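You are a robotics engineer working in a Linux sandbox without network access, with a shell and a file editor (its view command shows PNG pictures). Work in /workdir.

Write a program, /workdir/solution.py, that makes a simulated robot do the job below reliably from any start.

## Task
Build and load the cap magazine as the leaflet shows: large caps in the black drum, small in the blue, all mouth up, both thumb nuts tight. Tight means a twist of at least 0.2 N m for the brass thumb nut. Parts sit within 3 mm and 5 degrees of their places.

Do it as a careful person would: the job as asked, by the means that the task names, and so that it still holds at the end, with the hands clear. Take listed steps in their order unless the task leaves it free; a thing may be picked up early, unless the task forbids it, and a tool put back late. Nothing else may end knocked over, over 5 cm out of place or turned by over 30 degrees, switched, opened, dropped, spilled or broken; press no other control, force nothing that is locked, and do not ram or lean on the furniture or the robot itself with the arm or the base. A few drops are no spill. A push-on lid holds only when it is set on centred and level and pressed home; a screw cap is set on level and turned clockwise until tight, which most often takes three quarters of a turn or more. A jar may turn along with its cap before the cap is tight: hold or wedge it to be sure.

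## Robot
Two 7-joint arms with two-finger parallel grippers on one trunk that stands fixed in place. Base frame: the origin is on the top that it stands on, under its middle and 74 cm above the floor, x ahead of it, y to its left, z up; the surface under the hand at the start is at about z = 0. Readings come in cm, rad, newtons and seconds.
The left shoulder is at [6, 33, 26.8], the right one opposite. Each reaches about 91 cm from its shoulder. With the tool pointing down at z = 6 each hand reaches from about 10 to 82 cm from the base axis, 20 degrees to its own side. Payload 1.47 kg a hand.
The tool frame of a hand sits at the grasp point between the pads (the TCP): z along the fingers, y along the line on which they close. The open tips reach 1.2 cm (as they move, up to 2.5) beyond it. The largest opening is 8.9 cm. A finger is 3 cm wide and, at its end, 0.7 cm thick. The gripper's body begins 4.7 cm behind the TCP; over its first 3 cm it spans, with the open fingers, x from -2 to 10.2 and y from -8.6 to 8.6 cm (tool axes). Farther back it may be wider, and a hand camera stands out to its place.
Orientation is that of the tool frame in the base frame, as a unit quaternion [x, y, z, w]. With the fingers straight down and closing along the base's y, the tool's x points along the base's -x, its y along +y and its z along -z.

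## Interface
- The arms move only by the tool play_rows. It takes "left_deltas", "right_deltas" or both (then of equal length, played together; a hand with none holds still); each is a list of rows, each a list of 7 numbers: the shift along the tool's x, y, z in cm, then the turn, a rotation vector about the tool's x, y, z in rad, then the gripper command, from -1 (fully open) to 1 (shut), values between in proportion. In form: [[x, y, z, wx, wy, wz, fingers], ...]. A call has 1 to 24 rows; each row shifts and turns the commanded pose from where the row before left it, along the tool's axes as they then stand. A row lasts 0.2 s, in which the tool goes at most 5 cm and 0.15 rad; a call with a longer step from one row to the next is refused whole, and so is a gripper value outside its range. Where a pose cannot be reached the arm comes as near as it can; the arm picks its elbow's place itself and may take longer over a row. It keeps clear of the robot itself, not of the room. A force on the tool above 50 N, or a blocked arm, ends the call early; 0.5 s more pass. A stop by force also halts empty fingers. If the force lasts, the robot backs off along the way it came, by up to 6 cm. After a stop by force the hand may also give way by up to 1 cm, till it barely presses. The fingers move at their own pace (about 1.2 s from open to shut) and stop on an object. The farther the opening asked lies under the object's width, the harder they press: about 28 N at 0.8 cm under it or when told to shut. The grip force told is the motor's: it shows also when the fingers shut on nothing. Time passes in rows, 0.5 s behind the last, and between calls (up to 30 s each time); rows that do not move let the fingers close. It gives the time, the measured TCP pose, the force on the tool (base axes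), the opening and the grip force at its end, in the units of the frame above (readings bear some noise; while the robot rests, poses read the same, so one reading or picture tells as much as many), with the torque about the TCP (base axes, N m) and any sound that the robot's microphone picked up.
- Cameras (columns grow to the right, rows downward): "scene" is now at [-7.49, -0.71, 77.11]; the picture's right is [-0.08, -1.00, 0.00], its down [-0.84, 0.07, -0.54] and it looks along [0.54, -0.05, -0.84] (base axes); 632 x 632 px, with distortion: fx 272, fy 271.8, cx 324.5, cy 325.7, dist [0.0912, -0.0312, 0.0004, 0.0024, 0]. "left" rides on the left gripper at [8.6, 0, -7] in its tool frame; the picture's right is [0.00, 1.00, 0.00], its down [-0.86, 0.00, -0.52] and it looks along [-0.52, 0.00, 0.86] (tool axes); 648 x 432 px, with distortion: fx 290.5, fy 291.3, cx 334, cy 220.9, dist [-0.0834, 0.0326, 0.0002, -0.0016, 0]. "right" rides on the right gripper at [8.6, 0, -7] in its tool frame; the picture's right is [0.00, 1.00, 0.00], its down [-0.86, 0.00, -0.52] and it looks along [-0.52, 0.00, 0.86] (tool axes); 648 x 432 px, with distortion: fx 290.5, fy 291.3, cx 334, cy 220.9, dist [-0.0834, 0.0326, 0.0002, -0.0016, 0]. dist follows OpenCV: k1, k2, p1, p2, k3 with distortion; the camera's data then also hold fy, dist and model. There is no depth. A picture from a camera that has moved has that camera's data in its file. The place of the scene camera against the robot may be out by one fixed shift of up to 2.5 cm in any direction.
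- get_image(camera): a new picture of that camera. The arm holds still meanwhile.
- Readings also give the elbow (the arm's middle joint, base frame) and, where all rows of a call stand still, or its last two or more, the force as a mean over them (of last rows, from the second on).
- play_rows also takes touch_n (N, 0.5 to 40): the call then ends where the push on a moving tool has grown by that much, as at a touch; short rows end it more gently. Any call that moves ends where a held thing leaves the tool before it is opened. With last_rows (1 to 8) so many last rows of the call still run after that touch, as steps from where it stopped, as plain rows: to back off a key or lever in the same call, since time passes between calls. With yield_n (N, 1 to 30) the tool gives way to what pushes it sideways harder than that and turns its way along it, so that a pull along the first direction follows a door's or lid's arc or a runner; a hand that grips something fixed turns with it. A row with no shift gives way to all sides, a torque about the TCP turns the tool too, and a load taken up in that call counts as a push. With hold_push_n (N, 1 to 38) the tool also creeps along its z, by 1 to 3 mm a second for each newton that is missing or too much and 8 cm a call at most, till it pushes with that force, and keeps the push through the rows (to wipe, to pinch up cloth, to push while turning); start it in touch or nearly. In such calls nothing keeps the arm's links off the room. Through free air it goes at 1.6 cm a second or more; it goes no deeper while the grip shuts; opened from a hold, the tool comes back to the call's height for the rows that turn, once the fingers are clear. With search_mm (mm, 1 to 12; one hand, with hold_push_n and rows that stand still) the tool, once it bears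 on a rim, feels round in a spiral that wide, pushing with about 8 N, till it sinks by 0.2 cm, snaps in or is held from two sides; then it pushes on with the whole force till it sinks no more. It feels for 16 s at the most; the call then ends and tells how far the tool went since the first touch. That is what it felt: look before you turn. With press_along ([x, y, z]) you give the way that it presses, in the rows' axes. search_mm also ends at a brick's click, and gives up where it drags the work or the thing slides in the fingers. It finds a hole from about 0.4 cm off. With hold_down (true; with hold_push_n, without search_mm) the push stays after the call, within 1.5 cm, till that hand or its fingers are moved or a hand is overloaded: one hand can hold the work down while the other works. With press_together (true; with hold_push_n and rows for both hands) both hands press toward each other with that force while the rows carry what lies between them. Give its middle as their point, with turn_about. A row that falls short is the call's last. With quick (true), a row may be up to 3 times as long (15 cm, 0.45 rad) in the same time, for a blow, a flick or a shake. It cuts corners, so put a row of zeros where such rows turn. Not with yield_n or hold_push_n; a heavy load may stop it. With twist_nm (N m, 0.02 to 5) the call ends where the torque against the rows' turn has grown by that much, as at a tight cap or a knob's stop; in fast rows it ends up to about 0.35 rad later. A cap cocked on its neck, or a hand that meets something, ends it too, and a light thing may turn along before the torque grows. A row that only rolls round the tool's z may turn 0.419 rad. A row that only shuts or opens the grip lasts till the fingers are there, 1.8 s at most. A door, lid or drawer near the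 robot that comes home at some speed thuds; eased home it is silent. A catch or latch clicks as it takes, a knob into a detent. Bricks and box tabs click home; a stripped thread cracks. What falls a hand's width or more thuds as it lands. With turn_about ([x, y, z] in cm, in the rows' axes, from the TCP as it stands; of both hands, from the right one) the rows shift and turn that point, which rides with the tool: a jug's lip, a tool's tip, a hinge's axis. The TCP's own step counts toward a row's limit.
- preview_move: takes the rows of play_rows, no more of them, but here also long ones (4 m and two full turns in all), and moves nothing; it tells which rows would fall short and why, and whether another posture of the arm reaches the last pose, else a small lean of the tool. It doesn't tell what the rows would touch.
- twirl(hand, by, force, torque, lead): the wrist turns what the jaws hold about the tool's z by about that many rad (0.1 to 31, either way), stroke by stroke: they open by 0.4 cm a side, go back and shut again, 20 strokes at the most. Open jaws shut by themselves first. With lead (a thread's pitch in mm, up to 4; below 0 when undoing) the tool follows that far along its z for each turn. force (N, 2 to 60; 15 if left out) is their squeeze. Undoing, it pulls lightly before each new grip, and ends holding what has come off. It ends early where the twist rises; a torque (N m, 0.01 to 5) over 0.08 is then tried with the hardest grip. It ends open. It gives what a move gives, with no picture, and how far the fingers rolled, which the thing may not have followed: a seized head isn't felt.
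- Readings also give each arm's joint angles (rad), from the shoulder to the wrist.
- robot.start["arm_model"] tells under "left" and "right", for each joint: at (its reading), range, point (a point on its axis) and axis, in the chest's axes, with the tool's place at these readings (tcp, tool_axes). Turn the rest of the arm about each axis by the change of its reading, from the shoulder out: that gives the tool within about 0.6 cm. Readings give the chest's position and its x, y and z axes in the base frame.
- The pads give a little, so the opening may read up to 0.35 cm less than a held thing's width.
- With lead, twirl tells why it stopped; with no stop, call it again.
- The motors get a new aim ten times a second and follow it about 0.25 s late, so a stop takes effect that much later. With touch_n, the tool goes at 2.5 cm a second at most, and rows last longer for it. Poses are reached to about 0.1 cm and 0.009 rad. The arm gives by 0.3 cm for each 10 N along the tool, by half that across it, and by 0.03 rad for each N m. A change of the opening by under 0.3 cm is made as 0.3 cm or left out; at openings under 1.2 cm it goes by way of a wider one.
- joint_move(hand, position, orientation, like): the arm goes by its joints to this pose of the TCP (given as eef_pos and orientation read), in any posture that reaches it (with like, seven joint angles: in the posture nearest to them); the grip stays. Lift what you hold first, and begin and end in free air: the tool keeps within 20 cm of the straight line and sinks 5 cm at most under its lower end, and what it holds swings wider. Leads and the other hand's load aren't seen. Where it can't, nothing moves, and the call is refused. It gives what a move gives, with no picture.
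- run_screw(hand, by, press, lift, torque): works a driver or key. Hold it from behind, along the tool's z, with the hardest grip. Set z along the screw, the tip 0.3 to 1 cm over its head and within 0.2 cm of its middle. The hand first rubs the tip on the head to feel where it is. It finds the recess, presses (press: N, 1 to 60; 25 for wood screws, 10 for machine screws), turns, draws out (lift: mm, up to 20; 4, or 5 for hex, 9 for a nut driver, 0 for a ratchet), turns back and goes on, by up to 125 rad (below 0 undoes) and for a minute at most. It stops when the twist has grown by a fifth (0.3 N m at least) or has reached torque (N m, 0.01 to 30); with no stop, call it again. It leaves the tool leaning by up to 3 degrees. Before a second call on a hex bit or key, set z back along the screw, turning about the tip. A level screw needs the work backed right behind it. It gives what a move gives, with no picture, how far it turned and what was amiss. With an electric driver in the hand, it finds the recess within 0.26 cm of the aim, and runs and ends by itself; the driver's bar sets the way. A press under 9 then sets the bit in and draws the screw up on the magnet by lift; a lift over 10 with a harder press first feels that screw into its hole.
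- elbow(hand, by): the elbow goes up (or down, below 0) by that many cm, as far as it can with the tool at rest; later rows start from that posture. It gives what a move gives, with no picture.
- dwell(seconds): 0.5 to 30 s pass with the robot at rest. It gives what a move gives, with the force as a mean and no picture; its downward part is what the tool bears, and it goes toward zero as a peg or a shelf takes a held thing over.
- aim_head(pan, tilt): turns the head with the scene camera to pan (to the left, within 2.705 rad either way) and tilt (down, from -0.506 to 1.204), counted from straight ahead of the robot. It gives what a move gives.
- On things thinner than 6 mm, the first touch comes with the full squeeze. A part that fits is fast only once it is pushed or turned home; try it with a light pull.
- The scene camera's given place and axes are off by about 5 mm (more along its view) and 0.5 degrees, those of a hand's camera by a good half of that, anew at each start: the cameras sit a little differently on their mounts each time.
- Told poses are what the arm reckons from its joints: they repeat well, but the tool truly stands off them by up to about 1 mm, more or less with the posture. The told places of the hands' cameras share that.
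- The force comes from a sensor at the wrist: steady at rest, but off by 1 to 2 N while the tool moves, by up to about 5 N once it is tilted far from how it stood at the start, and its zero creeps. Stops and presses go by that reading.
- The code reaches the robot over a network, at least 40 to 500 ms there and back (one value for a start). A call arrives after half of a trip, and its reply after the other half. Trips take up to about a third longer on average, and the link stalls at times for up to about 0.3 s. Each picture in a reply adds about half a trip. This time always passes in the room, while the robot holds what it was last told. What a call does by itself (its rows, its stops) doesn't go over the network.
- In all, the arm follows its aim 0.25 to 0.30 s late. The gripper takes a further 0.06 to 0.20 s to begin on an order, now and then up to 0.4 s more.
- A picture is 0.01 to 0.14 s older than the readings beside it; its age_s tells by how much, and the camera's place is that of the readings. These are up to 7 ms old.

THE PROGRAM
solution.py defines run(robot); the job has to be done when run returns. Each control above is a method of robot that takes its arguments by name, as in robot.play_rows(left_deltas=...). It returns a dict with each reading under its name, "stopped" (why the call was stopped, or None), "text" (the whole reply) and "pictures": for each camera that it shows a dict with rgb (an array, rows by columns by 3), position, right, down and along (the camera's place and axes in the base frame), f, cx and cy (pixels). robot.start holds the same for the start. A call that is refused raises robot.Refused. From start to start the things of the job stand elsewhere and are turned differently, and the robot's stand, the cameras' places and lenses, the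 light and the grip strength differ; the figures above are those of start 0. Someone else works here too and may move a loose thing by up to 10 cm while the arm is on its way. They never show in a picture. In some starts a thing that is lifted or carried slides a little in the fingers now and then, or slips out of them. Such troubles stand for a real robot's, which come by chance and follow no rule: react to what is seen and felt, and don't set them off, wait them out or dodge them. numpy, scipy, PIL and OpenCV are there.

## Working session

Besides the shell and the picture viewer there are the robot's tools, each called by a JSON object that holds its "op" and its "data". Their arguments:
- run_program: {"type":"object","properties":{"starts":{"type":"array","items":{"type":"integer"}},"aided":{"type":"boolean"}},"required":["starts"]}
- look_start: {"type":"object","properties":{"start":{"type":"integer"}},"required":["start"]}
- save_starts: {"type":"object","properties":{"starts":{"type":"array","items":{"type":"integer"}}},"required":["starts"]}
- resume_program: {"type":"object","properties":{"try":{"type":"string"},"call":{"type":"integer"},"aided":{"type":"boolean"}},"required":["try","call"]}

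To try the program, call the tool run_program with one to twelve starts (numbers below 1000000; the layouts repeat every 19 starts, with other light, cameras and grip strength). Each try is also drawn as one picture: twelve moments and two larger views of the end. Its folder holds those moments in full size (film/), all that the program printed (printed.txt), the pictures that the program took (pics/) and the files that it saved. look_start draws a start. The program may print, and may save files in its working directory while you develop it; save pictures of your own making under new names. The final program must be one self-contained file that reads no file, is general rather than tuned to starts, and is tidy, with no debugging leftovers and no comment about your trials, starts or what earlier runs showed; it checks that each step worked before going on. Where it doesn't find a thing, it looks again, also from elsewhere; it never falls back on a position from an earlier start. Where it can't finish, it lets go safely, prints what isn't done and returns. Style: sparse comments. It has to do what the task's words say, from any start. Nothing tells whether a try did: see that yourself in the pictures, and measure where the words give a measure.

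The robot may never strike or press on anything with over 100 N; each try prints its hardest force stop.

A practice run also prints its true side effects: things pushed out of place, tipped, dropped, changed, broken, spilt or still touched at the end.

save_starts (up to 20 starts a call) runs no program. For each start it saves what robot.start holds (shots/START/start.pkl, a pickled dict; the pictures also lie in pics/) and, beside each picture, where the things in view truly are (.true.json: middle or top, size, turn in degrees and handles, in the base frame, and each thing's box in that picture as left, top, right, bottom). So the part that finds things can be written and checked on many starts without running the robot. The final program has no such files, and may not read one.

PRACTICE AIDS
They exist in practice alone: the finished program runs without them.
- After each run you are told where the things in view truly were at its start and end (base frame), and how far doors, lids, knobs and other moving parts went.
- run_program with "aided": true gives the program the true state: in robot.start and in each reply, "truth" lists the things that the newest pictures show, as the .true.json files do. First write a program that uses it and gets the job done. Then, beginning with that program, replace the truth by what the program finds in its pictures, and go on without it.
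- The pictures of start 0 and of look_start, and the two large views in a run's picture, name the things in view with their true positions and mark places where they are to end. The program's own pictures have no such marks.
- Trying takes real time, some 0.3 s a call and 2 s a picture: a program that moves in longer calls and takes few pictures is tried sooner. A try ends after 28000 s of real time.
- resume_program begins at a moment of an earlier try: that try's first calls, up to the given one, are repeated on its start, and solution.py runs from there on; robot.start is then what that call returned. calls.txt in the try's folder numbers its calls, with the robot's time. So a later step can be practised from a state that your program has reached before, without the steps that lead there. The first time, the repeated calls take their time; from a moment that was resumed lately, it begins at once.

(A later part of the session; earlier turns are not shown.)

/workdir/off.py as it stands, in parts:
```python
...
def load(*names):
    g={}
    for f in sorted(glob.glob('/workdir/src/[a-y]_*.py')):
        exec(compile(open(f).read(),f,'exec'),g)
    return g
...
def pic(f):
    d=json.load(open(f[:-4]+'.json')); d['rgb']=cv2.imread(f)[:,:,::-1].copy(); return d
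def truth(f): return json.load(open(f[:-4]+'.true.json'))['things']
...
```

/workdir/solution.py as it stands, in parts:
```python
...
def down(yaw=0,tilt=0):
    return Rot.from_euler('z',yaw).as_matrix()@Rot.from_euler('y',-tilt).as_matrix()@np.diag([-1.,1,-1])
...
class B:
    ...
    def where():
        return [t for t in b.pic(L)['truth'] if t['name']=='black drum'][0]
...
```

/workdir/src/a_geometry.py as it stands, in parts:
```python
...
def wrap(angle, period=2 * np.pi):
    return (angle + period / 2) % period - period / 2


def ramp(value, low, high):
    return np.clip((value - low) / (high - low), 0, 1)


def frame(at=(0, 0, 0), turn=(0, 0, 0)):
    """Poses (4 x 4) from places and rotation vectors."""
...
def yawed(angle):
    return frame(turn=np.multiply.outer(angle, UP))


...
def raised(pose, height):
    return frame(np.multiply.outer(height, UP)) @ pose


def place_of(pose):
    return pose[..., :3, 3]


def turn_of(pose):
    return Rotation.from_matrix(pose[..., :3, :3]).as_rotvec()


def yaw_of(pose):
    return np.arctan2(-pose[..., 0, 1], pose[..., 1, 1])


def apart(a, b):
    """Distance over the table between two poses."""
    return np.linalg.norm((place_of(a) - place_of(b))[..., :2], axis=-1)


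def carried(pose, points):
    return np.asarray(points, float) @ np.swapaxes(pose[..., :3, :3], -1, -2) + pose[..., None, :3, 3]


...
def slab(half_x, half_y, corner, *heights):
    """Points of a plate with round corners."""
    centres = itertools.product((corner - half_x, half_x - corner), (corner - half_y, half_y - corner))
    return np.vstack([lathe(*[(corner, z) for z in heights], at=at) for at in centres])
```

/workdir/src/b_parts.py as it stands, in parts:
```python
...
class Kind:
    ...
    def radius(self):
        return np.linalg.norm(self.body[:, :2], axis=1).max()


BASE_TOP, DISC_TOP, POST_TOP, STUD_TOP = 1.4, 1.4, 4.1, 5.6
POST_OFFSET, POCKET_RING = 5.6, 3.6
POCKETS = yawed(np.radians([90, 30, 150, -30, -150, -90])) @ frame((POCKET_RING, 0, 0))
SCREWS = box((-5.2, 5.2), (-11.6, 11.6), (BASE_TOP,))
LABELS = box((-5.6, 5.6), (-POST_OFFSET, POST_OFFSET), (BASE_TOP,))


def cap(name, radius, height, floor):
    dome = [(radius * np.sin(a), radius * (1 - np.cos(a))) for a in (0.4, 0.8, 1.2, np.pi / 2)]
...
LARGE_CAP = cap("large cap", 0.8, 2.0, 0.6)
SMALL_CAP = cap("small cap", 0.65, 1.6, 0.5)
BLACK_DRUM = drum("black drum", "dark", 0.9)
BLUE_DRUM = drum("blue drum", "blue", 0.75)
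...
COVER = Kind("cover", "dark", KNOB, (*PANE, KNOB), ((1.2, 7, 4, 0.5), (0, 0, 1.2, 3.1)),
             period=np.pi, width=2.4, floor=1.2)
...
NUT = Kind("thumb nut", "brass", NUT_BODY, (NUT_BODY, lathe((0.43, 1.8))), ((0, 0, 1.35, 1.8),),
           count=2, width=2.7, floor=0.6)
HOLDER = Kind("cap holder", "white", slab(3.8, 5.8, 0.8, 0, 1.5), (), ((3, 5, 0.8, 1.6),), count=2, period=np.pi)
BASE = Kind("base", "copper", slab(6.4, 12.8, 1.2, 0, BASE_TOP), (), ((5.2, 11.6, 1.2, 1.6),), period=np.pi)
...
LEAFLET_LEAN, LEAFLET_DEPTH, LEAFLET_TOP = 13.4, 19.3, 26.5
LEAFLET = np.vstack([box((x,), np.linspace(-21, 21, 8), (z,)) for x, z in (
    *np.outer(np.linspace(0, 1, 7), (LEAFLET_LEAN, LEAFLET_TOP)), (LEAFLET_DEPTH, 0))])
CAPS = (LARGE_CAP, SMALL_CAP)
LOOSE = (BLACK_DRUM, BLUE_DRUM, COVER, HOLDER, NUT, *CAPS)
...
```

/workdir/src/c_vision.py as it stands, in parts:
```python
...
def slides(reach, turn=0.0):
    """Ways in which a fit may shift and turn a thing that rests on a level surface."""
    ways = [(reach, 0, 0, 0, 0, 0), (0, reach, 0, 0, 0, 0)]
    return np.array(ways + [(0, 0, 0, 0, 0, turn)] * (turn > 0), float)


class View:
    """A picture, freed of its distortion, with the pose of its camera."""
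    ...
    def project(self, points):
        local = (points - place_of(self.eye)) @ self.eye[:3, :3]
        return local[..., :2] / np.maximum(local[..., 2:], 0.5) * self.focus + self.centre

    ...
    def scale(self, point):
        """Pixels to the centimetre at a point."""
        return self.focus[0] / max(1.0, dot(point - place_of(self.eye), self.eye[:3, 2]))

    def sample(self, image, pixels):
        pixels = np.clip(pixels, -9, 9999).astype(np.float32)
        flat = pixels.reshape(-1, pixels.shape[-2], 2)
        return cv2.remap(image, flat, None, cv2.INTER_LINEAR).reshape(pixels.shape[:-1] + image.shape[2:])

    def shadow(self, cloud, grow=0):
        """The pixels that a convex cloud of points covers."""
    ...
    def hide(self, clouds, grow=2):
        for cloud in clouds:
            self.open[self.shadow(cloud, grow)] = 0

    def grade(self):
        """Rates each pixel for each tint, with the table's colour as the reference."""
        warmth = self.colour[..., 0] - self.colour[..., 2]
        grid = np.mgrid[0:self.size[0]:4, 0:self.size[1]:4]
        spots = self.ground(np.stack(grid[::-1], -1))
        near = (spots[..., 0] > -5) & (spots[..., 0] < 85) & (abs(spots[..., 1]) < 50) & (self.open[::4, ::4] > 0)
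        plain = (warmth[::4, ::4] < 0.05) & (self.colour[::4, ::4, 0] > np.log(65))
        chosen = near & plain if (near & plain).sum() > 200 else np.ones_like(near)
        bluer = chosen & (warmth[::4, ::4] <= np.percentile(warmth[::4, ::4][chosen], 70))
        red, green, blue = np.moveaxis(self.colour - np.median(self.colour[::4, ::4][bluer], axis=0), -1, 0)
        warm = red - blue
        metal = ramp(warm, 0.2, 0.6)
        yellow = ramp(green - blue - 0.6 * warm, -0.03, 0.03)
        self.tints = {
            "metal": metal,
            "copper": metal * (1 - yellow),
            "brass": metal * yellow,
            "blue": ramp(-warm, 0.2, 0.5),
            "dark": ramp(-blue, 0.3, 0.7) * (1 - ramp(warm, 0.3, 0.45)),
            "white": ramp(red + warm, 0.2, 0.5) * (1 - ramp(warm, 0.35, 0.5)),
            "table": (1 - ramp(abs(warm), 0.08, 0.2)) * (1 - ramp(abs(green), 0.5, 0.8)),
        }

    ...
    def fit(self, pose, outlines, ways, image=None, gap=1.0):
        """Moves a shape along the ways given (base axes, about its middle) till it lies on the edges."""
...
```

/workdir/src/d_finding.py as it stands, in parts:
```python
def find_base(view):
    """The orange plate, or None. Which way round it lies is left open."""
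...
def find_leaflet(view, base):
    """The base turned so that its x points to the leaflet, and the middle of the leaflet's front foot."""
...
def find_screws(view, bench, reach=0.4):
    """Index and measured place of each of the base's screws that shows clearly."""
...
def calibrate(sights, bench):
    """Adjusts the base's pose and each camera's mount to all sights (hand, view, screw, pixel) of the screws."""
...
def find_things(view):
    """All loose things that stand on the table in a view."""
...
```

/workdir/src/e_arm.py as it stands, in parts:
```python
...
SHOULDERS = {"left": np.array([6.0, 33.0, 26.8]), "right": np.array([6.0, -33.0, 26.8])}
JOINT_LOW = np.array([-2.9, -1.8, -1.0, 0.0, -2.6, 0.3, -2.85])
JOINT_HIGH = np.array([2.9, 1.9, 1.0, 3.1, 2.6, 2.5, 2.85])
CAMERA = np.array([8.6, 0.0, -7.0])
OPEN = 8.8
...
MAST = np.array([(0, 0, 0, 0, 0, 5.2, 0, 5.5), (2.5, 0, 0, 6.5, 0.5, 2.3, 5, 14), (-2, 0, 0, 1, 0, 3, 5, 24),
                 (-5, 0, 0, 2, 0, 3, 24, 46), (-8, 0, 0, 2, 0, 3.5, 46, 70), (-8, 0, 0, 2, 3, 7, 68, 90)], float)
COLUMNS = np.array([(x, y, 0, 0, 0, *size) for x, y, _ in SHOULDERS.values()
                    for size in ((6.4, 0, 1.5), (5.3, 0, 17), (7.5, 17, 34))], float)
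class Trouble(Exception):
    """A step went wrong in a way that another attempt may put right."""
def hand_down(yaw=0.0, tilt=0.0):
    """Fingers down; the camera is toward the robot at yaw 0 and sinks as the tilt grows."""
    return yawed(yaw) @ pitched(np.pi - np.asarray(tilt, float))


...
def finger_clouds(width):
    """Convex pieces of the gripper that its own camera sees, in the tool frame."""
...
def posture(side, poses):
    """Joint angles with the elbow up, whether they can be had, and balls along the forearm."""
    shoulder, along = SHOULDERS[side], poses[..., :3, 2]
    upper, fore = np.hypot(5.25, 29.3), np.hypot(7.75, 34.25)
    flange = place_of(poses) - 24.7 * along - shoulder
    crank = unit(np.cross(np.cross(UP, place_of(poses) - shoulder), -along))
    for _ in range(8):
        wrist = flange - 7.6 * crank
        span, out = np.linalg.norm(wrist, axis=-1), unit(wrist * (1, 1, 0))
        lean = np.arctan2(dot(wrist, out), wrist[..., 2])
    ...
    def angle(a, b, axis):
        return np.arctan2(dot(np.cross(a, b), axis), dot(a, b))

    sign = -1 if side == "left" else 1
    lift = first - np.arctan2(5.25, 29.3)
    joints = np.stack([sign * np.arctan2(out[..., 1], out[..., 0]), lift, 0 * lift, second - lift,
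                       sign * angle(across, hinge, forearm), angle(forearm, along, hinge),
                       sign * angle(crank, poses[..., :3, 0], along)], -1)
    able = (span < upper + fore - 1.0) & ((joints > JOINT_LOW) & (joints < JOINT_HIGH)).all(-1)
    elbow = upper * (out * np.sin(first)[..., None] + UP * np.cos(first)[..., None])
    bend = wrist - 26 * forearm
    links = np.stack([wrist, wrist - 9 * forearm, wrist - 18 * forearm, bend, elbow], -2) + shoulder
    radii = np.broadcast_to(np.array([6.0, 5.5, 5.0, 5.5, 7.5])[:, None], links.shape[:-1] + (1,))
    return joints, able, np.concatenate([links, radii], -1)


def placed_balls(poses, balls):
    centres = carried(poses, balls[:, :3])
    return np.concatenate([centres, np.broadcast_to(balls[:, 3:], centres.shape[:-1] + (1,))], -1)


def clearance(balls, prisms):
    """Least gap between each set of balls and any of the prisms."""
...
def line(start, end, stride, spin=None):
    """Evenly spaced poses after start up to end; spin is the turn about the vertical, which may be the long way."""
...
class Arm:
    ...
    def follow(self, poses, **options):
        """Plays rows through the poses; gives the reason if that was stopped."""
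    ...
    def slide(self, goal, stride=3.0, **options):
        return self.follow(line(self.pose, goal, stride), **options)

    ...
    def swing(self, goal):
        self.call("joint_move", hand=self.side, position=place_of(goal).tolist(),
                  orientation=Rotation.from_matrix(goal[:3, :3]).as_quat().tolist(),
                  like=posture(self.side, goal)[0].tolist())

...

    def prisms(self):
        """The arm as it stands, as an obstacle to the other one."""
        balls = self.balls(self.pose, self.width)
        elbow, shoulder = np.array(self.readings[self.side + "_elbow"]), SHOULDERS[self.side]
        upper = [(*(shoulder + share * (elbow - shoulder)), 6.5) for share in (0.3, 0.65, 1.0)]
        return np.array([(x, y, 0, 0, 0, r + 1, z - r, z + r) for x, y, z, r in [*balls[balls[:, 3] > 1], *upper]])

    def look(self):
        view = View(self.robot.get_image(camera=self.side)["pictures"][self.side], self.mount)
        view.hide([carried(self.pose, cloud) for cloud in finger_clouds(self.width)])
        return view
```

View /workdir/tmp/a.png

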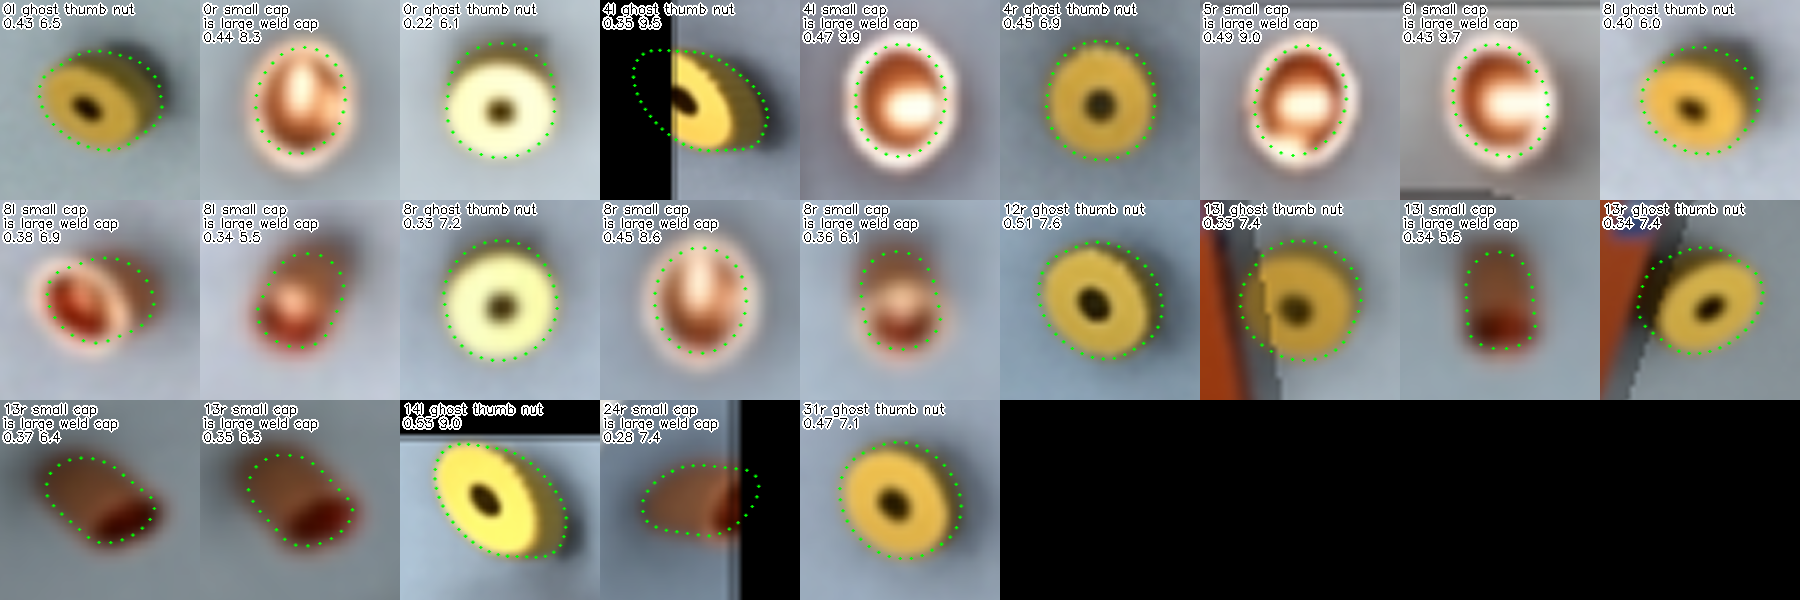

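```bash
cd /workdir && cat > tmp/det2.py <<'E'
import sys; sys.path.insert(0,'/workdir')
from off import *
K={'large weld cap':LARGE_CAP,'small weld cap':SMALL_CAP}
data=[]
for n in list(range(19))+[24,31]:
    st=pickle.load(open(f'shots/{n}/start.pkl','rb'))
    v=View(pic(f'shots/{n}/pics/000_scene.png')); v.grade(); b,l=find_leaflet(v,find_base(v)); rel=np.linalg.inv(b)@l
    tr={}
    for m in (n%19,n%19+19):
        for f in glob.glob(f'shots/{m}/pics/*.png'):
            for t in truth(f): tr[tuple(t['centre'])]=t
    for h in ('left','right'):
        f=f'shots/{n}/pics/000_{h}.png'; v=View(pic(f)); arm=Arm(None,h,st)
        v.hide([carried(arm.pose,c) for c in finger_clouds(8.87)],3)
        bb,s,seen=v.fit(b,[BASE.body],slides(3,.05),ramp(v.colour[...,0]-v.colour[...,2],.3,.9))
        if s<.4: bb=b
        v.hide([carried(bb@rel,LEAFLET),carried(bb,BASE.body)],3); v.grade(); L=[]
        for x in find_things(v):
            t=min(tr.values(),key=lambda t:np.hypot(*(np.array(t['centre'][:2])-place_of(x.pose)[:2])))
            if x.kind in CAPS and t['name'] in K: L.append((x.pose,K[t['name']]))
        ref=np.median(v.colour[v.tints['table']>.9],0); v.tints={}; v.rel=(v.colour-ref).astype(np.float16)
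        data.append((v,L))
def ev(name,fn,gap):
    out=[]
    for v,L in data:
        r=v.rel.astype(np.float32); m=fn(r[...,0],r[...,1],r[...,2]).astype(np.float32)
        for T,k in L:
            s=[v.fit(T,[c.body],slides(.2),m,gap)[1] for c in CAPS]
            out.append((k is LARGE_CAP,s[0]-s[1],v.scale(place_of(T))))
    o=np.array(out); a=o[o[:,0]==1]; b=o[o[:,0]==0]
    print(name,gap,'large',np.percentile(a[:,1],[0,5,50]),(a[:,1]<0).sum(),'small',np.percentile(b[:,1],[100,95,50]),(b[:,1]>0).sum())
near=lambda w: cv2.dilate((w>.45).astype(np.uint8),np.ones((7,7)))
for gap in (0.8,1.2):
    ev('now',lambda r,g,b:ramp(r-b,.2,.6),gap)
    ev('low',lambda r,g,b:ramp(r-b,.1,.5),gap)
    ev('low+glare',lambda r,g,b:ramp(r-b+near(r-b)*np.maximum(r-.1,0),.1,.55),gap)
    ev('low+glare2',lambda r,g,b:ramp(r-b+near(r-b)*np.maximum(r,0),.15,.55),gap)
    ev('low+glare3',lambda r,g,b:ramp(r-b+near(r-b)*np.maximum(r,0)*.7,.1,.5),gap)
E
python tmp/det2.py
```

```text
now 0.8 large [-0.3  -0.18  0.23] 14 small [-0.05 -0.13 -0.38] 0
low 0.8 large [-0.12  0.07  0.31] 4 small [ 0.05 -0.09 -0.34] 1
low+glare 0.8 large [0.06 0.14 0.29] 0 small [ 0.01 -0.13 -0.34] 1
low+glare2 0.8 large [-0.01  0.14  0.31] 1 small [ 0.02 -0.14 -0.36] 1
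low+glare3 0.8 large [0.12 0.2  0.32] 0 small [ 0.06 -0.06 -0.31] 2
now 1.2 large [-0.34 -0.22  0.27] 13 small [-0.01 -0.16 -0.47] 0
low 1.2 large [-0.15  0.12  0.37] 3 small [ 0.05 -0.13 -0.42] 1
low+glare 1.2 large [0.1  0.18 0.35] 0 small [ 0.04 -0.12 -0.42] 1
low+glare2 1.2 large [0.03 0.17 0.36] 0 small [ 0.04 -0.13 -0.43] 1
low+glare3 1.2 large [0.16 0.22 0.37] 0 small [ 0.06 -0.05 -0.36] 2
```

```bash
cd /workdir && python - <<'E'
p='src/c_vision.py'; s=open(p).read()
s=s.replace("        metal = ramp(warm, 0.2, 0.6)\n","        glare = cv2.dilate((warm > 0.45).astype(np.uint8), np.ones((7, 7))) * np.maximum(red - 0.1, 0)\n        metal = ramp(warm + glare, 0.11, 0.56)\n")
open(p,'w').write(s)
p='src/e_arm.py'; s=open(p).read()
s=s.replace('"""Joint angles with the elbow up, whether they can be had, and balls along the forearm."""','"""Joint angles with the elbow up, their slack (below 0 if out of reach), and balls along the forearm."""')
s=s.replace("    able = (span < upper + fore - 1.0) & ((joints > JOINT_LOW) & (joints < JOINT_HIGH)).all(-1)\n","    slack = np.minimum((upper + fore - 0.8 - span) / 4,\n                       np.minimum(joints - JOINT_LOW, JOINT_HIGH - joints).min(-1) / 0.3)\n")
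s=s.replace("return joints, able, np","return joints, slack, np")
s=s.replace("JOINT_LOW = np.array([-2.9, -1.8, -1.0, 0.0, -2.6, 0.3, -2.85])","JOINT_LOW = np.array([-2.9, -1.8, -1.0, -0.5, -2.6, 0.3, -2.85])")
open(p,'w').write(s)
p='src/b_parts.py'; s=open(p).read()
s=s.replace('''        return np.linalg.norm(self.body[:, :2], axis=1).max()
''','''        return np.linalg.norm(self.body[:, :2], axis=1).max()

    @property
    def underside(self):
        """Points over its foot and around its rim."""
        half_x, half_y, corner, top = self.solids[0]
        grid = box(np.arange(-12, 12.1, 1.5), np.arange(-12, 12.1, 1.5), (0,))
        inside = np.linalg.norm(np.maximum(abs(grid[:, :2]) - (half_x, half_y), 0), axis=1) < corner
        rim = np.unique(slab(half_x + corner, half_y + corner, corner, 0, top).round(3), axis=0)
        return np.vstack([grid[inside], rim[::3]])
''')
open(p,'w').write(s)
E
cat > src/f_table.py <<'E'

# What is known about the table.

WALL = 47.0


def prisms_of(kind, pose):
    x, y, z = place_of(pose)
    if pose[2, 2] > 0.9:
        return [(x, y, yaw_of(pose), *solid[:3], -1, z + solid[3]) for solid in kind.solids]
    body = carried(pose, kind.body)
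    middle = body.mean(0)
    return [(*middle[:2], 0, 0, 0, np.linalg.norm((body - middle)[:, :2], axis=1).max(), -1, body[:, 2].max())]


def middle_of(thing):
    return carried(thing.pose, [(0, 0, thing.kind.height / 2)])[0]


class Table:
    def __init__(self, bench, leaflet):
        self.bench = bench
        self.leaflet = np.linalg.inv(bench) @ leaflet
        self.loose, self.mounted = [], []
        self.spots = carried(bench, box(np.arange(-40, 45, 3.0), np.arange(-62, 63, 3.0), (0,)))
        self.bare = np.zeros(len(self.spots), bool)
        self.unseen = np.ones(len(self.spots), bool)

    def furniture(self):
        def prism(pose, *size):
            return (*place_of(pose)[:2], yaw_of(pose), *size)

        found = [*prisms_of(BASE, self.bench), prism(self.bench @ frame((WALL + 50, 0, 0)), 50, 200, 0, -1, 200)]
        for end in (-POST_OFFSET, POST_OFFSET):
            post = self.bench @ frame((0, end, 0))
            found += [prism(post, 0, 0, 0.8, -1, POST_TOP), prism(post, 0, 0, 0.45, -1, STUD_TOP)]
        for share in np.arange(8) / 8:
            front = share * LEAFLET_LEAN
            step = self.bench @ self.leaflet @ frame(((front + LEAFLET_DEPTH) / 2, 0, 0))
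            found.append(prism(step, (LEAFLET_DEPTH - front) / 2, 21.5, 0.7, -1, (share + 0.15) * LEAFLET_TOP))
        return np.vstack([found, MAST, COLUMNS])

    def obstacles(self, without=None):
        things = [t for t in self.loose + self.mounted if t is not without]
        return np.vstack([self.furniture(), *[prisms_of(t.kind, t.pose) for t in things]])

    def mask(self, view):
        """Hides everything but the table and what lies loose on it."""
        clouds = [carried(self.bench @ self.leaflet, LEAFLET * (1, 1.03, 1.05)), carried(self.bench, BASE.body)]
        clouds += [carried(t.pose, cloud) for t in self.mounted for cloud in t.kind.edges[:1]]
        clouds += [slab(hx + r - 0.3, hy + r - 0.3, r - 0.3, *np.linspace(low, high, 4)) + (x, y, 0)
                   for x, y, _, hx, hy, r, low, high in np.vstack([MAST[:4], COLUMNS])]
        view.hide(clouds)

    def absorb(self, view):
        """Brings the list of loose things up to date from a view."""
        self.mask(view)
        view.grade()
        found = find_things(view)
        for old in list(self.loose):
            rivals = [new for new in found if self.same_place(old, new)]
            if rivals:
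                new = max(rivals, key=lambda thing: thing.quality)
                moved = apart(old.pose, new.pose) > 0.8 and new.quality > 0.45
                if new.quality > 0.85 * old.quality or moved:
                    self.loose.remove(old)
                else:
                    found = [thing for thing in found if thing is not new]
            elif self.is_gone(view, old):
                self.loose.remove(old)
        self.loose += found
        pixels = view.project(self.spots)
        sharp = np.linalg.norm(self.spots - place_of(view.eye), axis=1) < 50
        sharp &= (self.spots - place_of(view.eye)) @ view.eye[:3, 2] > 1
        clear = cv2.erode(view.open, np.ones((15, 15)))
        self.unseen &= ~(sharp & (view.sample(clear, pixels) > 0.9))
        self.bare |= sharp & (view.sample(clear * view.tints["table"], pixels) > 0.6)

    @staticmethod
    def same_place(a, b):
        gap = np.linalg.norm((middle_of(a) - middle_of(b))[:2])
        if a.kind is b.kind:
            return gap < 1.2 * a.kind.solids[0][2] + a.kind.solids[0][3] / 4 + 2 * a.kind.solids[0][0]
        return gap < 1.1

    @staticmethod
    def is_gone(view, thing):
        middle = middle_of(thing)
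        if np.linalg.norm(middle - place_of(view.eye)) > 50 or (middle - place_of(view.eye)) @ view.eye[:3, 2] < 3:
            return False
        area = view.shadow(carried(thing.pose, thing.kind.body)) & (view.open > 0)
        if area.sum() < 1.5 * (thing.kind.radius * view.scale(middle)) ** 2:
            return False
        return view.tints[thing.kind.tint][area].mean() < 0.3

    def missing(self, kinds):
        things = self.loose + self.mounted
        return [kind for kind in kinds if sum(t.kind is kind for t in things) < kind.count]

E
cat > src/g_moves.py <<'E'

# Getting about.

SPINS = np.arange(24) * np.pi / 12
LIFT = 4.2


class Mover:
    """Moves one arm at a time over the table while the other one is parked."""

    def __init__(self, robot):
        self.robot = robot
        self.readings = dict(robot.start)
        self.arms = [Arm(robot, side, self.readings) for side in SHOULDERS]
        self.active = None
        self.table = None

    def other(self, arm):
        return self.arms[1 - self.arms.index(arm)]

    @staticmethod
    def folded(arm, outward):
        bearing = outward * np.sign(SHOULDERS[arm.side][1])
        return frame(SHOULDERS[arm.side] * (1, 1, 0)) @ yawed(bearing) @ frame((26, 0, 39)) @ hand_down(np.pi)

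    def parking(self, arm):
        walls = self.table.furniture()[:-len(COLUMNS)]
        for outward in (1.1, 0.5):
            if clearance(arm.balls(self.folded(arm, outward), OPEN), walls) > 5:
                return self.folded(arm, outward)
        return self.folded(arm, 0.0)

    def park(self, arm):
        self.go(arm, self.parking(arm))
        if abs(arm.joints[2]) > 0.15:
            arm.swing(self.parking(arm))

    def use(self, arm):
        if self.active is not arm and self.active is not None:
            self.park(self.active)
        self.active = arm

    def obstacles(self, arm, without=None):
        other = self.other(arm)
        return np.vstack([self.table.obstacles(without), other.prisms(self.parking(other))])

    @staticmethod
    def gaps(arm, poses, width, obstacles, load=None):
        balls = arm.balls(poses, width)
        if load is not None:
            balls = np.concatenate([balls, placed_balls(poses, np.c_[load, np.zeros(len(load))])], -2)
        return np.minimum(clearance(balls, obstacles), (balls[..., 2] - balls[..., 3]).min(-1) + 0.5)

    def strain(self, arm, poses, width, obstacles, rise=0.0):
        """What it costs to come straight down to each pose; infinite where that can't be done."""
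        cost = np.zeros(len(poses))
        for lifted in {0.0, rise}:
            slack = posture(arm.side, raised(poses, lifted))[1]
            cost += np.where(slack > 0, 0.6 * (1 - np.clip(slack, 0, 1)) ** 2, np.inf)
            able = np.isfinite(cost)
            if able.any():
                gap = self.gaps(arm, raised(poses[able], lifted), width, obstacles)
                cost[able] += np.where(gap > 0.05, 4 * (1 - np.clip(gap / 0.9, 0, 1)) ** 2, np.inf)
        return cost

    def travel(self, arm, poses):
        """Roughly the seconds that it takes to get to each pose."""
        start = arm.pose if self.active in (arm, None) else self.parking(arm)
        roll = abs(posture(arm.side, poses)[0][..., 6] - posture(arm.side, start)[0][6])
        change = 4.0 * (self.active not in (arm, None))
        return np.linalg.norm(place_of(poses) - place_of(start), axis=-1) / 25 + roll + change

    def route(self, arm, start, goal, load=None):
        """The legs (start, end, spin) of a free way: straight if possible, else up, across and down."""
        obstacles, width = self.obstacles(arm), max(arm.width, arm.opening)
        ends = np.array([start, goal])
        need = min(1.1, self.gaps(arm, ends, width, obstacles, load).min() - 0.1)
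        slack = min(0.0, posture(arm.side, ends)[1].min() - 0.05)
        short = wrap(yaw_of(goal) - yaw_of(start))
        top = max(start[2, 3], goal[2, 3])
        heights = [None, *(top + np.array([0, 1.5, 3, 6, 10])), *[h for h in (24, 32, 39) if h > top + 12]]
        for height, spin in itertools.product(heights, (short, short - 2 * np.pi * np.sign(short))):
            legs = [(start, goal, spin)]
            if height is not None:
                over = [raised(pose, height - pose[2, 3]) for pose in ends]
                legs = [(start, over[0], 0), (*over, spin), (over[1], goal, 0)]
            poses = np.concatenate([[start], *[line(a, b, 1.0, s) for a, b, s in legs]])
            joints, slacks, _ = posture(arm.side, poses)
            if slacks.min() > slack and abs(np.diff(joints, axis=0)).max() < 0.25:
                if self.gaps(arm, poses, width, obstacles, load).min() > need:
                    return [leg for leg in legs if not np.allclose(leg[0], leg[1], atol=1e-3)]
        return None

    def way(self, arm, start, goal, load=None):
        legs = self.route(arm, start, goal, load)
        inward = -np.sign(SHOULDERS[arm.side][1])
        for bearing, height in itertools.product((0.5, 0.9, 0.0), (12, 34)):
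            if legs is None:
                hub = (frame(SHOULDERS[arm.side] * (1, 1, 0)) @ yawed(inward * bearing)
                       @ frame((34, 0, height)) @ hand_down(np.pi))
                if self.gaps(arm, hub, OPEN, self.obstacles(arm), load) > 1.1:
                    halves = self.route(arm, start, hub, load), self.route(arm, hub, goal, load)
                    legs = None if None in halves else halves[0] + halves[1]
        return legs

    def go(self, arm, goal, load=None):
        self.use(arm)
        legs = self.way(arm, arm.pose, goal, load)
        if legs is None:
            raise Trouble("there is no free way")
        poses = [arm.pose]
        for start, end, spin in legs:
            poses += [*line(start, end, 4.5 if load is None else 3.5, spin), end]
        stopped = arm.follow(np.array(poses[1:-1] or poses))
        if stopped or np.linalg.norm(place_of(arm.pose) - place_of(goal)) > 1.0:
            raise Trouble(stopped or "the arm fell short")

    def lookout(self, arms, target, distance, roll=None):
        """An arm and its pose for looking down at a target from a distance."""
        options = []
        for arm, tilt in itertools.product(arms, (0.3, 0.0, -0.3, 0.6)):
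            poses = frame(target) @ hand_down(SPINS, tilt) @ frame(-CAMERA - distance * np.array([-0.45, 0, 0.89]))
            cost = self.strain(arm, poses, OPEN, self.obstacles(arm)) + 2.5 * abs(tilt - 0.25)
            cost += 5 * (self.gaps(arm, poses, OPEN, self.obstacles(arm)) < 3)
            if roll is None:
                cost += 0.3 * self.travel(arm, poses)
            else:
                cost += 3 * abs(posture(arm.side, poses)[0][:, 6] - roll)
            options.append((cost.min(), arm, poses[cost.argmin()]))
        cost, arm, pose = min(options, key=lambda option: option[0])
        if not np.isfinite(cost):
            raise Trouble("there is no place to look from")
        return arm, pose

E
python - <<'E'
p='/workdir/src/e_arm.py'; s=open(p).read()
a=s.index('    def prisms(self):'); b=s.index('    def look(self):')
s=s[:a]+'''    def prisms(self, pose):
        """The arm in a pose, as an obstacle to the other one."""
        balls, shoulder = self.balls(pose, OPEN), SHOULDERS[self.side]
        upper = [(*(shoulder + share * (balls[-1, :3] - shoulder)), 6.0) for share in (0.35, 0.7)]
        return np.array([(x, y, 0, 0, 0, r + 1, z - r, z + r) for x, y, z, r in [*balls[balls[:, 3] > 1], *upper]])

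'''+s[b:]
open(p,'w').write(s)
E
cat > src/h_survey.py <<'E'

# Getting to know the table.

class Surveyor(Mover):

    def fold_arms(self):
        for arm in self.arms:
            arm.slide(raised(arm.pose, max(0.0, 38 - arm.pose[2, 3])), 4.5)
            arm.swing(self.folded(arm, 0.0))

    def find_bench(self):
        for aim in (None, (0.0, 1.0), (0.5, 0.9), (-0.5, 0.9), (0.0, 0.7)):
            if aim:
                self.robot.aim_head(pan=aim[0], tilt=aim[1])
            view = View(self.robot.get_image(camera="scene")["pictures"]["scene"])
            view.grade()
            base = find_base(view)
            found = None if base is None else find_leaflet(view, base)
            if found:
                return Table(*found)
        raise Trouble("the base and the leaflet are not to be seen")

    def calibrate_cameras(self):
        """Looks at the base's screws with each hand from several sides; gives the views."""
        table, views, sights = self.table, [], []
        for arm in sorted(self.arms, key=lambda a: -np.linalg.norm(SHOULDERS[a.side] - place_of(table.bench))):
            good = 0
            for roll, distance in ((0.0, 32), (1.6, 21), (-1.6, 23), (0.6, 24), (-0.6, 27), (2.3, 26)):
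                try:
                    self.go(*self.lookout([arm], place_of(table.bench), distance, roll))
                except Trouble:
                    continue
                view = arm.look()
                orange = ramp(view.colour[..., 0] - view.colour[..., 2], 0.3, 0.9)
                bench, score, _ = view.fit(table.bench, [BASE.body], slides(3, 0.05), orange)
                screws = find_screws(view, bench) if score > 0.4 else []
                sights += [(arm.side, view, index, view.project(place)) for index, place in screws]
                views.append((arm, view))
                good += len(screws) > 2
                if screws:
                    table.bench = bench
                if good == 3:
                    break
            if good < 2:
                raise Trouble(f"the {arm.side} camera does not see the base's screws")
        table.bench, mounts, error = calibrate(sights, table.bench)
        if error > 1.5:
            raise Trouble("the cameras do not agree on the base")
        for arm, view in views:
            arm.mount = mounts[arm.side]
            view.eye = view.told @ arm.mount
        return [view for _, view in views]

    def read_labels(self, views):
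        """The sign of the base's y at the end that the blue label marks."""
        blue = np.zeros(len(LABELS))
        for view, (index, label) in itertools.product(views, enumerate(LABELS)):
            pixels = view.project(carried(self.table.bench, label + box((-0.3, 0, 0.3), np.linspace(-1, 1, 7), (0,))))
            colour = view.sample(view.colour, pixels)
            blue[index] += ((colour[:, 2] - colour[:, 0] > 0.5) * view.sample(view.open, pixels)).sum()
        if blue.max() < 5:
            raise Trouble("the labels on the base are not to be seen")
        return np.sign(LABELS[blue.argmax(), 1])

    def search(self, found, around):
        """Looks over the parts of the table not seen yet, nearest first, until found() holds."""
        table = self.table
        table.unseen &= clearance(np.c_[table.spots, np.zeros(len(table.spots))][:, None], table.furniture()) > 1.5
        for _ in range(14):
            if found() or not table.unseen.any():
                break
            spots = table.spots[table.unseen]
            crowd = (np.linalg.norm(spots[:, None] - spots, axis=-1) < 12).sum(1)
            first = spots[(np.linalg.norm(spots - around, axis=1) - 3 * np.sqrt(crowd)).argmin()]
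            table.unseen &= np.linalg.norm(table.spots - first, axis=1) > 4
            try:
                arm, pose = self.lookout(self.arms, first, 33)
                self.use(arm)
                arm.opening = OPEN
                self.go(arm, pose)
            except Trouble:
                continue
            table.absorb(arm.look())
        return found()

    def survey(self):
        self.fold_arms()
        self.table = table = self.find_bench()
        for arm in self.arms:
            arm.swing(self.parking(arm))
        views = self.calibrate_cameras()
        self.blue_end = self.read_labels(views)
        for view in views:
            table.absorb(view)
        self.search(lambda: not table.missing(LOOSE), carried(table.bench, [(-8, 0, 0)])[0])

E
cat > src/z_dev.py <<'E'

# ---------------- development harness (not part of the final program) ----------------
import pickle, time, traceback, os
LOG = open('log.txt', 'w')
def log(*a):
    print(*a, file=LOG, flush=True)
np.set_printoptions(precision=2, suppress=True, linewidth=200)
def ps(T):
    return f"{place_of(T)} yaw {np.degrees(yaw_of(T)):.1f} tilt {np.degrees(np.arccos(np.clip(abs(T[2,2]),0,1))):.1f}"
class Proxy:
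    def __init__(s, r):
        s.r = r; s.start = r.start; s.Refused = r.Refused; s.n = 0; s.truth = None; s.t = 0; s.last = None; s.t0 = time.time()
    def __getattr__(s, name):
        def f(**kw):
            s.n += 1
            try:
                out = getattr(s.r, name)(**kw)
            except s.Refused as e:
                log(f'[{s.n}] {name} REFUSED {e}'); raise
            h = kw.get('hand') or ('left' if 'left_deltas' in kw else 'right' if 'right_deltas' in kw else None)
            opts = {k: v for k, v in kw.items() if 'deltas' not in k and k not in ('hand', 'position', 'orientation', 'like')}
            s.t = out.get('time_s', s.t)
            if name == 'get_image':
                s.truth = out.get('truth'); s.last = out['pictures']
                log(f'[{s.n}] picture {kw["camera"]}')
            elif name == 'preview_move':
                log(f'[{s.n}] preview', out['text'][:200].replace('\n', ' '))
            elif h:
                T = frame(out[h + '_eef_pos'], Rotation.from_quat(out[h + '_orientation']).as_rotvec())
                extra = {k: v for k, v in out.items() if not k.startswith(('left_', 'right_', 'chest', 'head', 'time_s', 'text', 'pictures', 'truth', 'stopped'))}
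                log(f"[{s.n}] t={s.t} {name} {h[0]} n={len(kw.get(h + '_deltas', []))} {opts or ''} {ps(T)} w={out[h + '_width']} gf={out[h + '_gripper_force']} F={out[h + '_ft_force']} q={np.array(out[h + '_joint angles']).round(1).tolist()} {('STOP ' + out['stopped']) if out['stopped'] else ''} {extra or ''}")
            return out
        return f
NAMES = {'large weld cap': LARGE_CAP, 'small weld cap': SMALL_CAP, 'brass thumb nut': NUT, 'black drum': BLACK_DRUM, 'blue drum': BLUE_DRUM, 'clear cover': COVER, 'large cap holder': HOLDER, 'small cap holder': HOLDER}
JOB = None
def true_of(kind, pose):
    R = JOB.robot
    c = carried(pose, [(0, 0, kind.height / 2)])[0]
    L = [t for t in (R.truth or []) if NAMES.get(t['name']) is kind or (kind in CAPS and NAMES.get(t['name']) in CAPS)]
    if not L: return 'no truth'
    t = min(L, key=lambda t: np.linalg.norm(np.array(t['centre']) - c))
    dy = np.degrees(wrap(np.radians(t['yaw'] - 90) - yaw_of(pose), kind.period)) if kind.period else 0
    return f"TRUE {t['name']} d={np.array(t['centre']) - c} dyaw {dy:.1f} tilt {t['tilt']}"
def traced(owner, name, after=None, before=None):
    f = owner[name] if isinstance(owner, dict) else getattr(owner, name)
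    def g(*a, **k):
        if before: before(*a, **k)
        try:
            r = f(*a, **k)
        except Trouble as e:
            log(f'  TROUBLE in {name}: {e}'); raise
        if after: after(r, *a, **k)
        return r
    if isinstance(owner, dict): owner[name] = g
    else: setattr(owner, name, g)
STATES = {}
def keep(r, arm):
    tb = JOB.table
    STATES[JOB.robot.n] = dict(side=arm.side, mount=arm.mount, pose=arm.pose, width=arm.width, truth=JOB.robot.truth, bench=tb.bench, leaflet=tb.leaflet,
        loose=[(t.kind.name, t.pose, t.quality) for t in tb.loose], mounted=[(t.kind.name, t.pose) for t in tb.mounted])
    pickle.dump(STATES, open('states.pkl', 'wb'))
traced(Arm, 'look', keep)
traced(globals(), 'calibrate', lambda r, sights, b: log('  calibrate', len(sights), ps(r[0]), {h: (place_of(m), np.degrees(turn_of(m))) for h, m in r[1].items()}, 'rms', round(r[2], 2)))
def show_table(r=None, *a):
    tb = JOB.table
    log('  leaflet', ps(tb.leaflet))
    for t in tb.loose: log('   ', t.kind.name, ps(t.pose), round(t.quality, 2))
traced(Table, 'absorb', lambda r, tb, v: log('  absorb:', {k.name: sum(t.kind is k for t in tb.loose) for k in LOOSE}, 'unseen', tb.unseen.sum()))
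traced(Surveyor, 'survey', show_table)
def attach(job):
    global JOB
    JOB = job
    return job
E
cat > build.sh <<'E'
#!/bin/bash
# build.sh [final | exp file]
cd /workdir
cat src/[a-y]_*.py > solution.py
if [ "$1" != final ]; then cat src/z_dev.py >> solution.py; [ -n "$1" ] && cat "$1" >> solution.py; fi
python -m py_compile solution.py && wc -l solution.py
E
chmod +x build.sh
cat > tmp/e_survey.py <<'E'
def run(robot):
    job = attach(Surveyor(Proxy(robot)))
    try:
        job.survey()
        print('missing', [k.name for k in job.table.missing(LOOSE)], len(job.table.loose), 't', job.robot.t)
    except Exception:
        log(traceback.format_exc()); print(traceback.format_exc()[-600:])
E
./build.sh tmp/e_survey.py
```

```text
1043 solution.py
```

{"op": "run_program", "data": {"starts": [12,8], "aided": true}}

```text
start 12: the program ran to its end; ended at 74 s after 31 calls; force stops 0; side effects: none; picture: runs/008_start12/film.png
truly, at the start (base frame, cm): black drum middle [18.6, 2.7, 1.3], turned -165.0 degrees; large weld cap middle [36.5, 17.0, 1.0], turned 145.0 degrees; large weld cap middle [33.9, 20.4, 1.0], turned -92.0 degrees; large weld cap middle [41.4, 14.0, 1.0], turned -40.0 degrees; large weld cap middle [0.5, 12.3, 1.0], turned -100.0 degrees; large weld cap middle [6.7, 10.6, 1.0], turned 108.0 degrees; large weld cap middle [24.2, 29.9, 1.0], turned -32.0 degrees; blue drum middle [36.3, -22.0, 1.3], turned -83.0 degrees; small weld cap middle [19.3, -9.6, 0.8], turned -67.0 degrees; small weld cap middle [17.9, -5.9, 0.8], turned -175.0 degrees; small weld cap middle [21.5, -16.0, 0.8], turned 177.0 degrees; small weld cap middle [17.9, -13.5, 0.8], turned 100.0 degrees; small weld cap middle [45.5, -25.2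, 0.8], turned -6.0 degrees; small weld cap middle [2.6, -24.5, 0.8], turned 125.0 degrees; clear cover middle [42.9, -0.5, 1.6], turned -97.0 degrees; brass thumb nut middle [12.6, -7.7, 0.9], turned -63.0 degrees
truly, at the end (base frame, cm): black drum middle [18.6, 2.7, 1.3], turned -165.0 degrees; large weld cap middle [36.5, 17.0, 1.0], turned 145.0 degrees; large weld cap middle [33.9, 20.4, 1.0], turned -92.0 degrees; large weld cap middle [41.4, 14.0, 1.0], turned -40.0 degrees; large weld cap middle [0.5, 12.3, 1.0], turned -100.0 degrees; large weld cap middle [6.7, 10.6, 1.0], turned 108.0 degrees; large weld cap middle [24.2, 29.9, 1.0], turned -32.0 degrees; blue drum middle [36.3, -22.0, 1.3], turned -83.0 degrees; small weld cap middle [19.3, -9.6, 0.8], turned -67.0 degrees; small weld cap middle [17.9, -5.9, 0.8], turned -175.0 degrees; small weld cap middle [21.5, -16.0, 0.8], turned 177.0 degrees; small weld cap middle [17.9, -13.5, 0.8], turned 100.0 degrees; small weld cap middle [2.6, -24.5, 0.8], turned 125.0 degrees; clear cover middle [42.9, -0.5, 1.6], turned -97.0 degrees; brass thumb nut middle [12.6, -7.7, 0.9], turned -63.0 degrees; brass thumb nut middle [35.1, -33.8, 0.9], turned 121.0 degrees
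missing [] 19 t 74.1

start 8: the program ran to its end; ended at 74 s after 33 calls; force stops 0; side effects: none; picture: runs/008_start8/film.png
truly, at the start (base frame, cm): black drum middle [29.5, 19.1, 1.3], turned 121.0 degrees; large weld cap middle [44.6, -10.7, 1.0], turned -9.0 degrees; large weld cap middle [44.6, 11.2, 1.0], turned 166.0 degrees; large weld cap middle [58.1, -17.4, 1.0], turned 80.0 degrees; large weld cap middle [52.9, -12.6, 1.0], turned -16.0 degrees; large weld cap middle [41.2, 5.2, 1.0], turned -168.0 degrees; large weld cap middle [31.7, -22.2, 1.0], turned -127.0 degrees; blue drum middle [80.1, 10.0, 1.3], turned -159.0 degrees; small weld cap middle [51.6, -7.3, 0.8], turned -94.0 degrees; small weld cap middle [76.6, -20.3, 0.8], turned -81.0 degrees; small weld cap middle [66.1, -11.9, 0.8], turned -3.0 degrees; small weld cap middle [71.3, -14.1, 0.8], turned 52.0 degrees; small weld cap middle [73.8, -21.3, 0.8], turned 0.0 degrees; small weld cap middle [60.9, -13.6, 0.8], turned 10.0 degrees; clear cover middle [59.0, 12.3, 1.6], turned -4.0 degrees; brass thumb nut middle [66.1, -18.6, 0.9], turned -38.0 degrees
truly, at the end (base frame, cm): black drum middle [29.5, 19.1, 1.3], turned 121.0 degrees; large weld cap middle [44.6, -10.7, 1.0], turned -9.0 degrees; large weld cap middle [44.6, 11.2, 1.0], turned 166.0 degrees; large weld cap middle [58.1, -17.4, 1.0], turned 80.0 degrees; large weld cap middle [52.9, -12.6, 1.0], turned -16.0 degrees; large weld cap middle [41.2, 5.2, 1.0], turned -168.0 degrees; large weld cap middle [31.7, -22.2, 1.0], turned -127.0 degrees; blue drum middle [80.1, 10.0, 1.3], turned -159.0 degrees; small weld cap middle [51.6, -7.3, 0.8], turned -94.0 degrees; small weld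 cap middle [66.1, -11.9, 0.8], turned -3.0 degrees; small weld cap middle [71.3, -14.1, 0.8], turned 52.0 degrees; small weld cap middle [60.9, -13.6, 0.8], turned 10.0 degrees; clear cover middle [59.0, 12.3, 1.6], turned -4.0 degrees; brass thumb nut middle [66.1, -18.6, 0.9], turned -38.0 degrees; brass thumb nut middle [44.5, -18.8, 0.9], turned -99.0 degrees; large cap holder middle [35.5, -6.5, 0.8], turned 0.0 degrees
Traceback (most recent call last):
  File "solution.py", line 1040, in run
    job.survey()
    ~~~~~~~~~~^^
  File "solution.py", line 1012, in g
    r = f(*a, **k)
  File "solution.py", line 958, in survey
    views = self.calibrate_cameras()
  File "solution.py", line 912, in calibrate_cameras
    raise Trouble(f"the {arm.side} camera does not see the base's screws")
<run_path>.Trouble: the right camera does not see the base's screws
```

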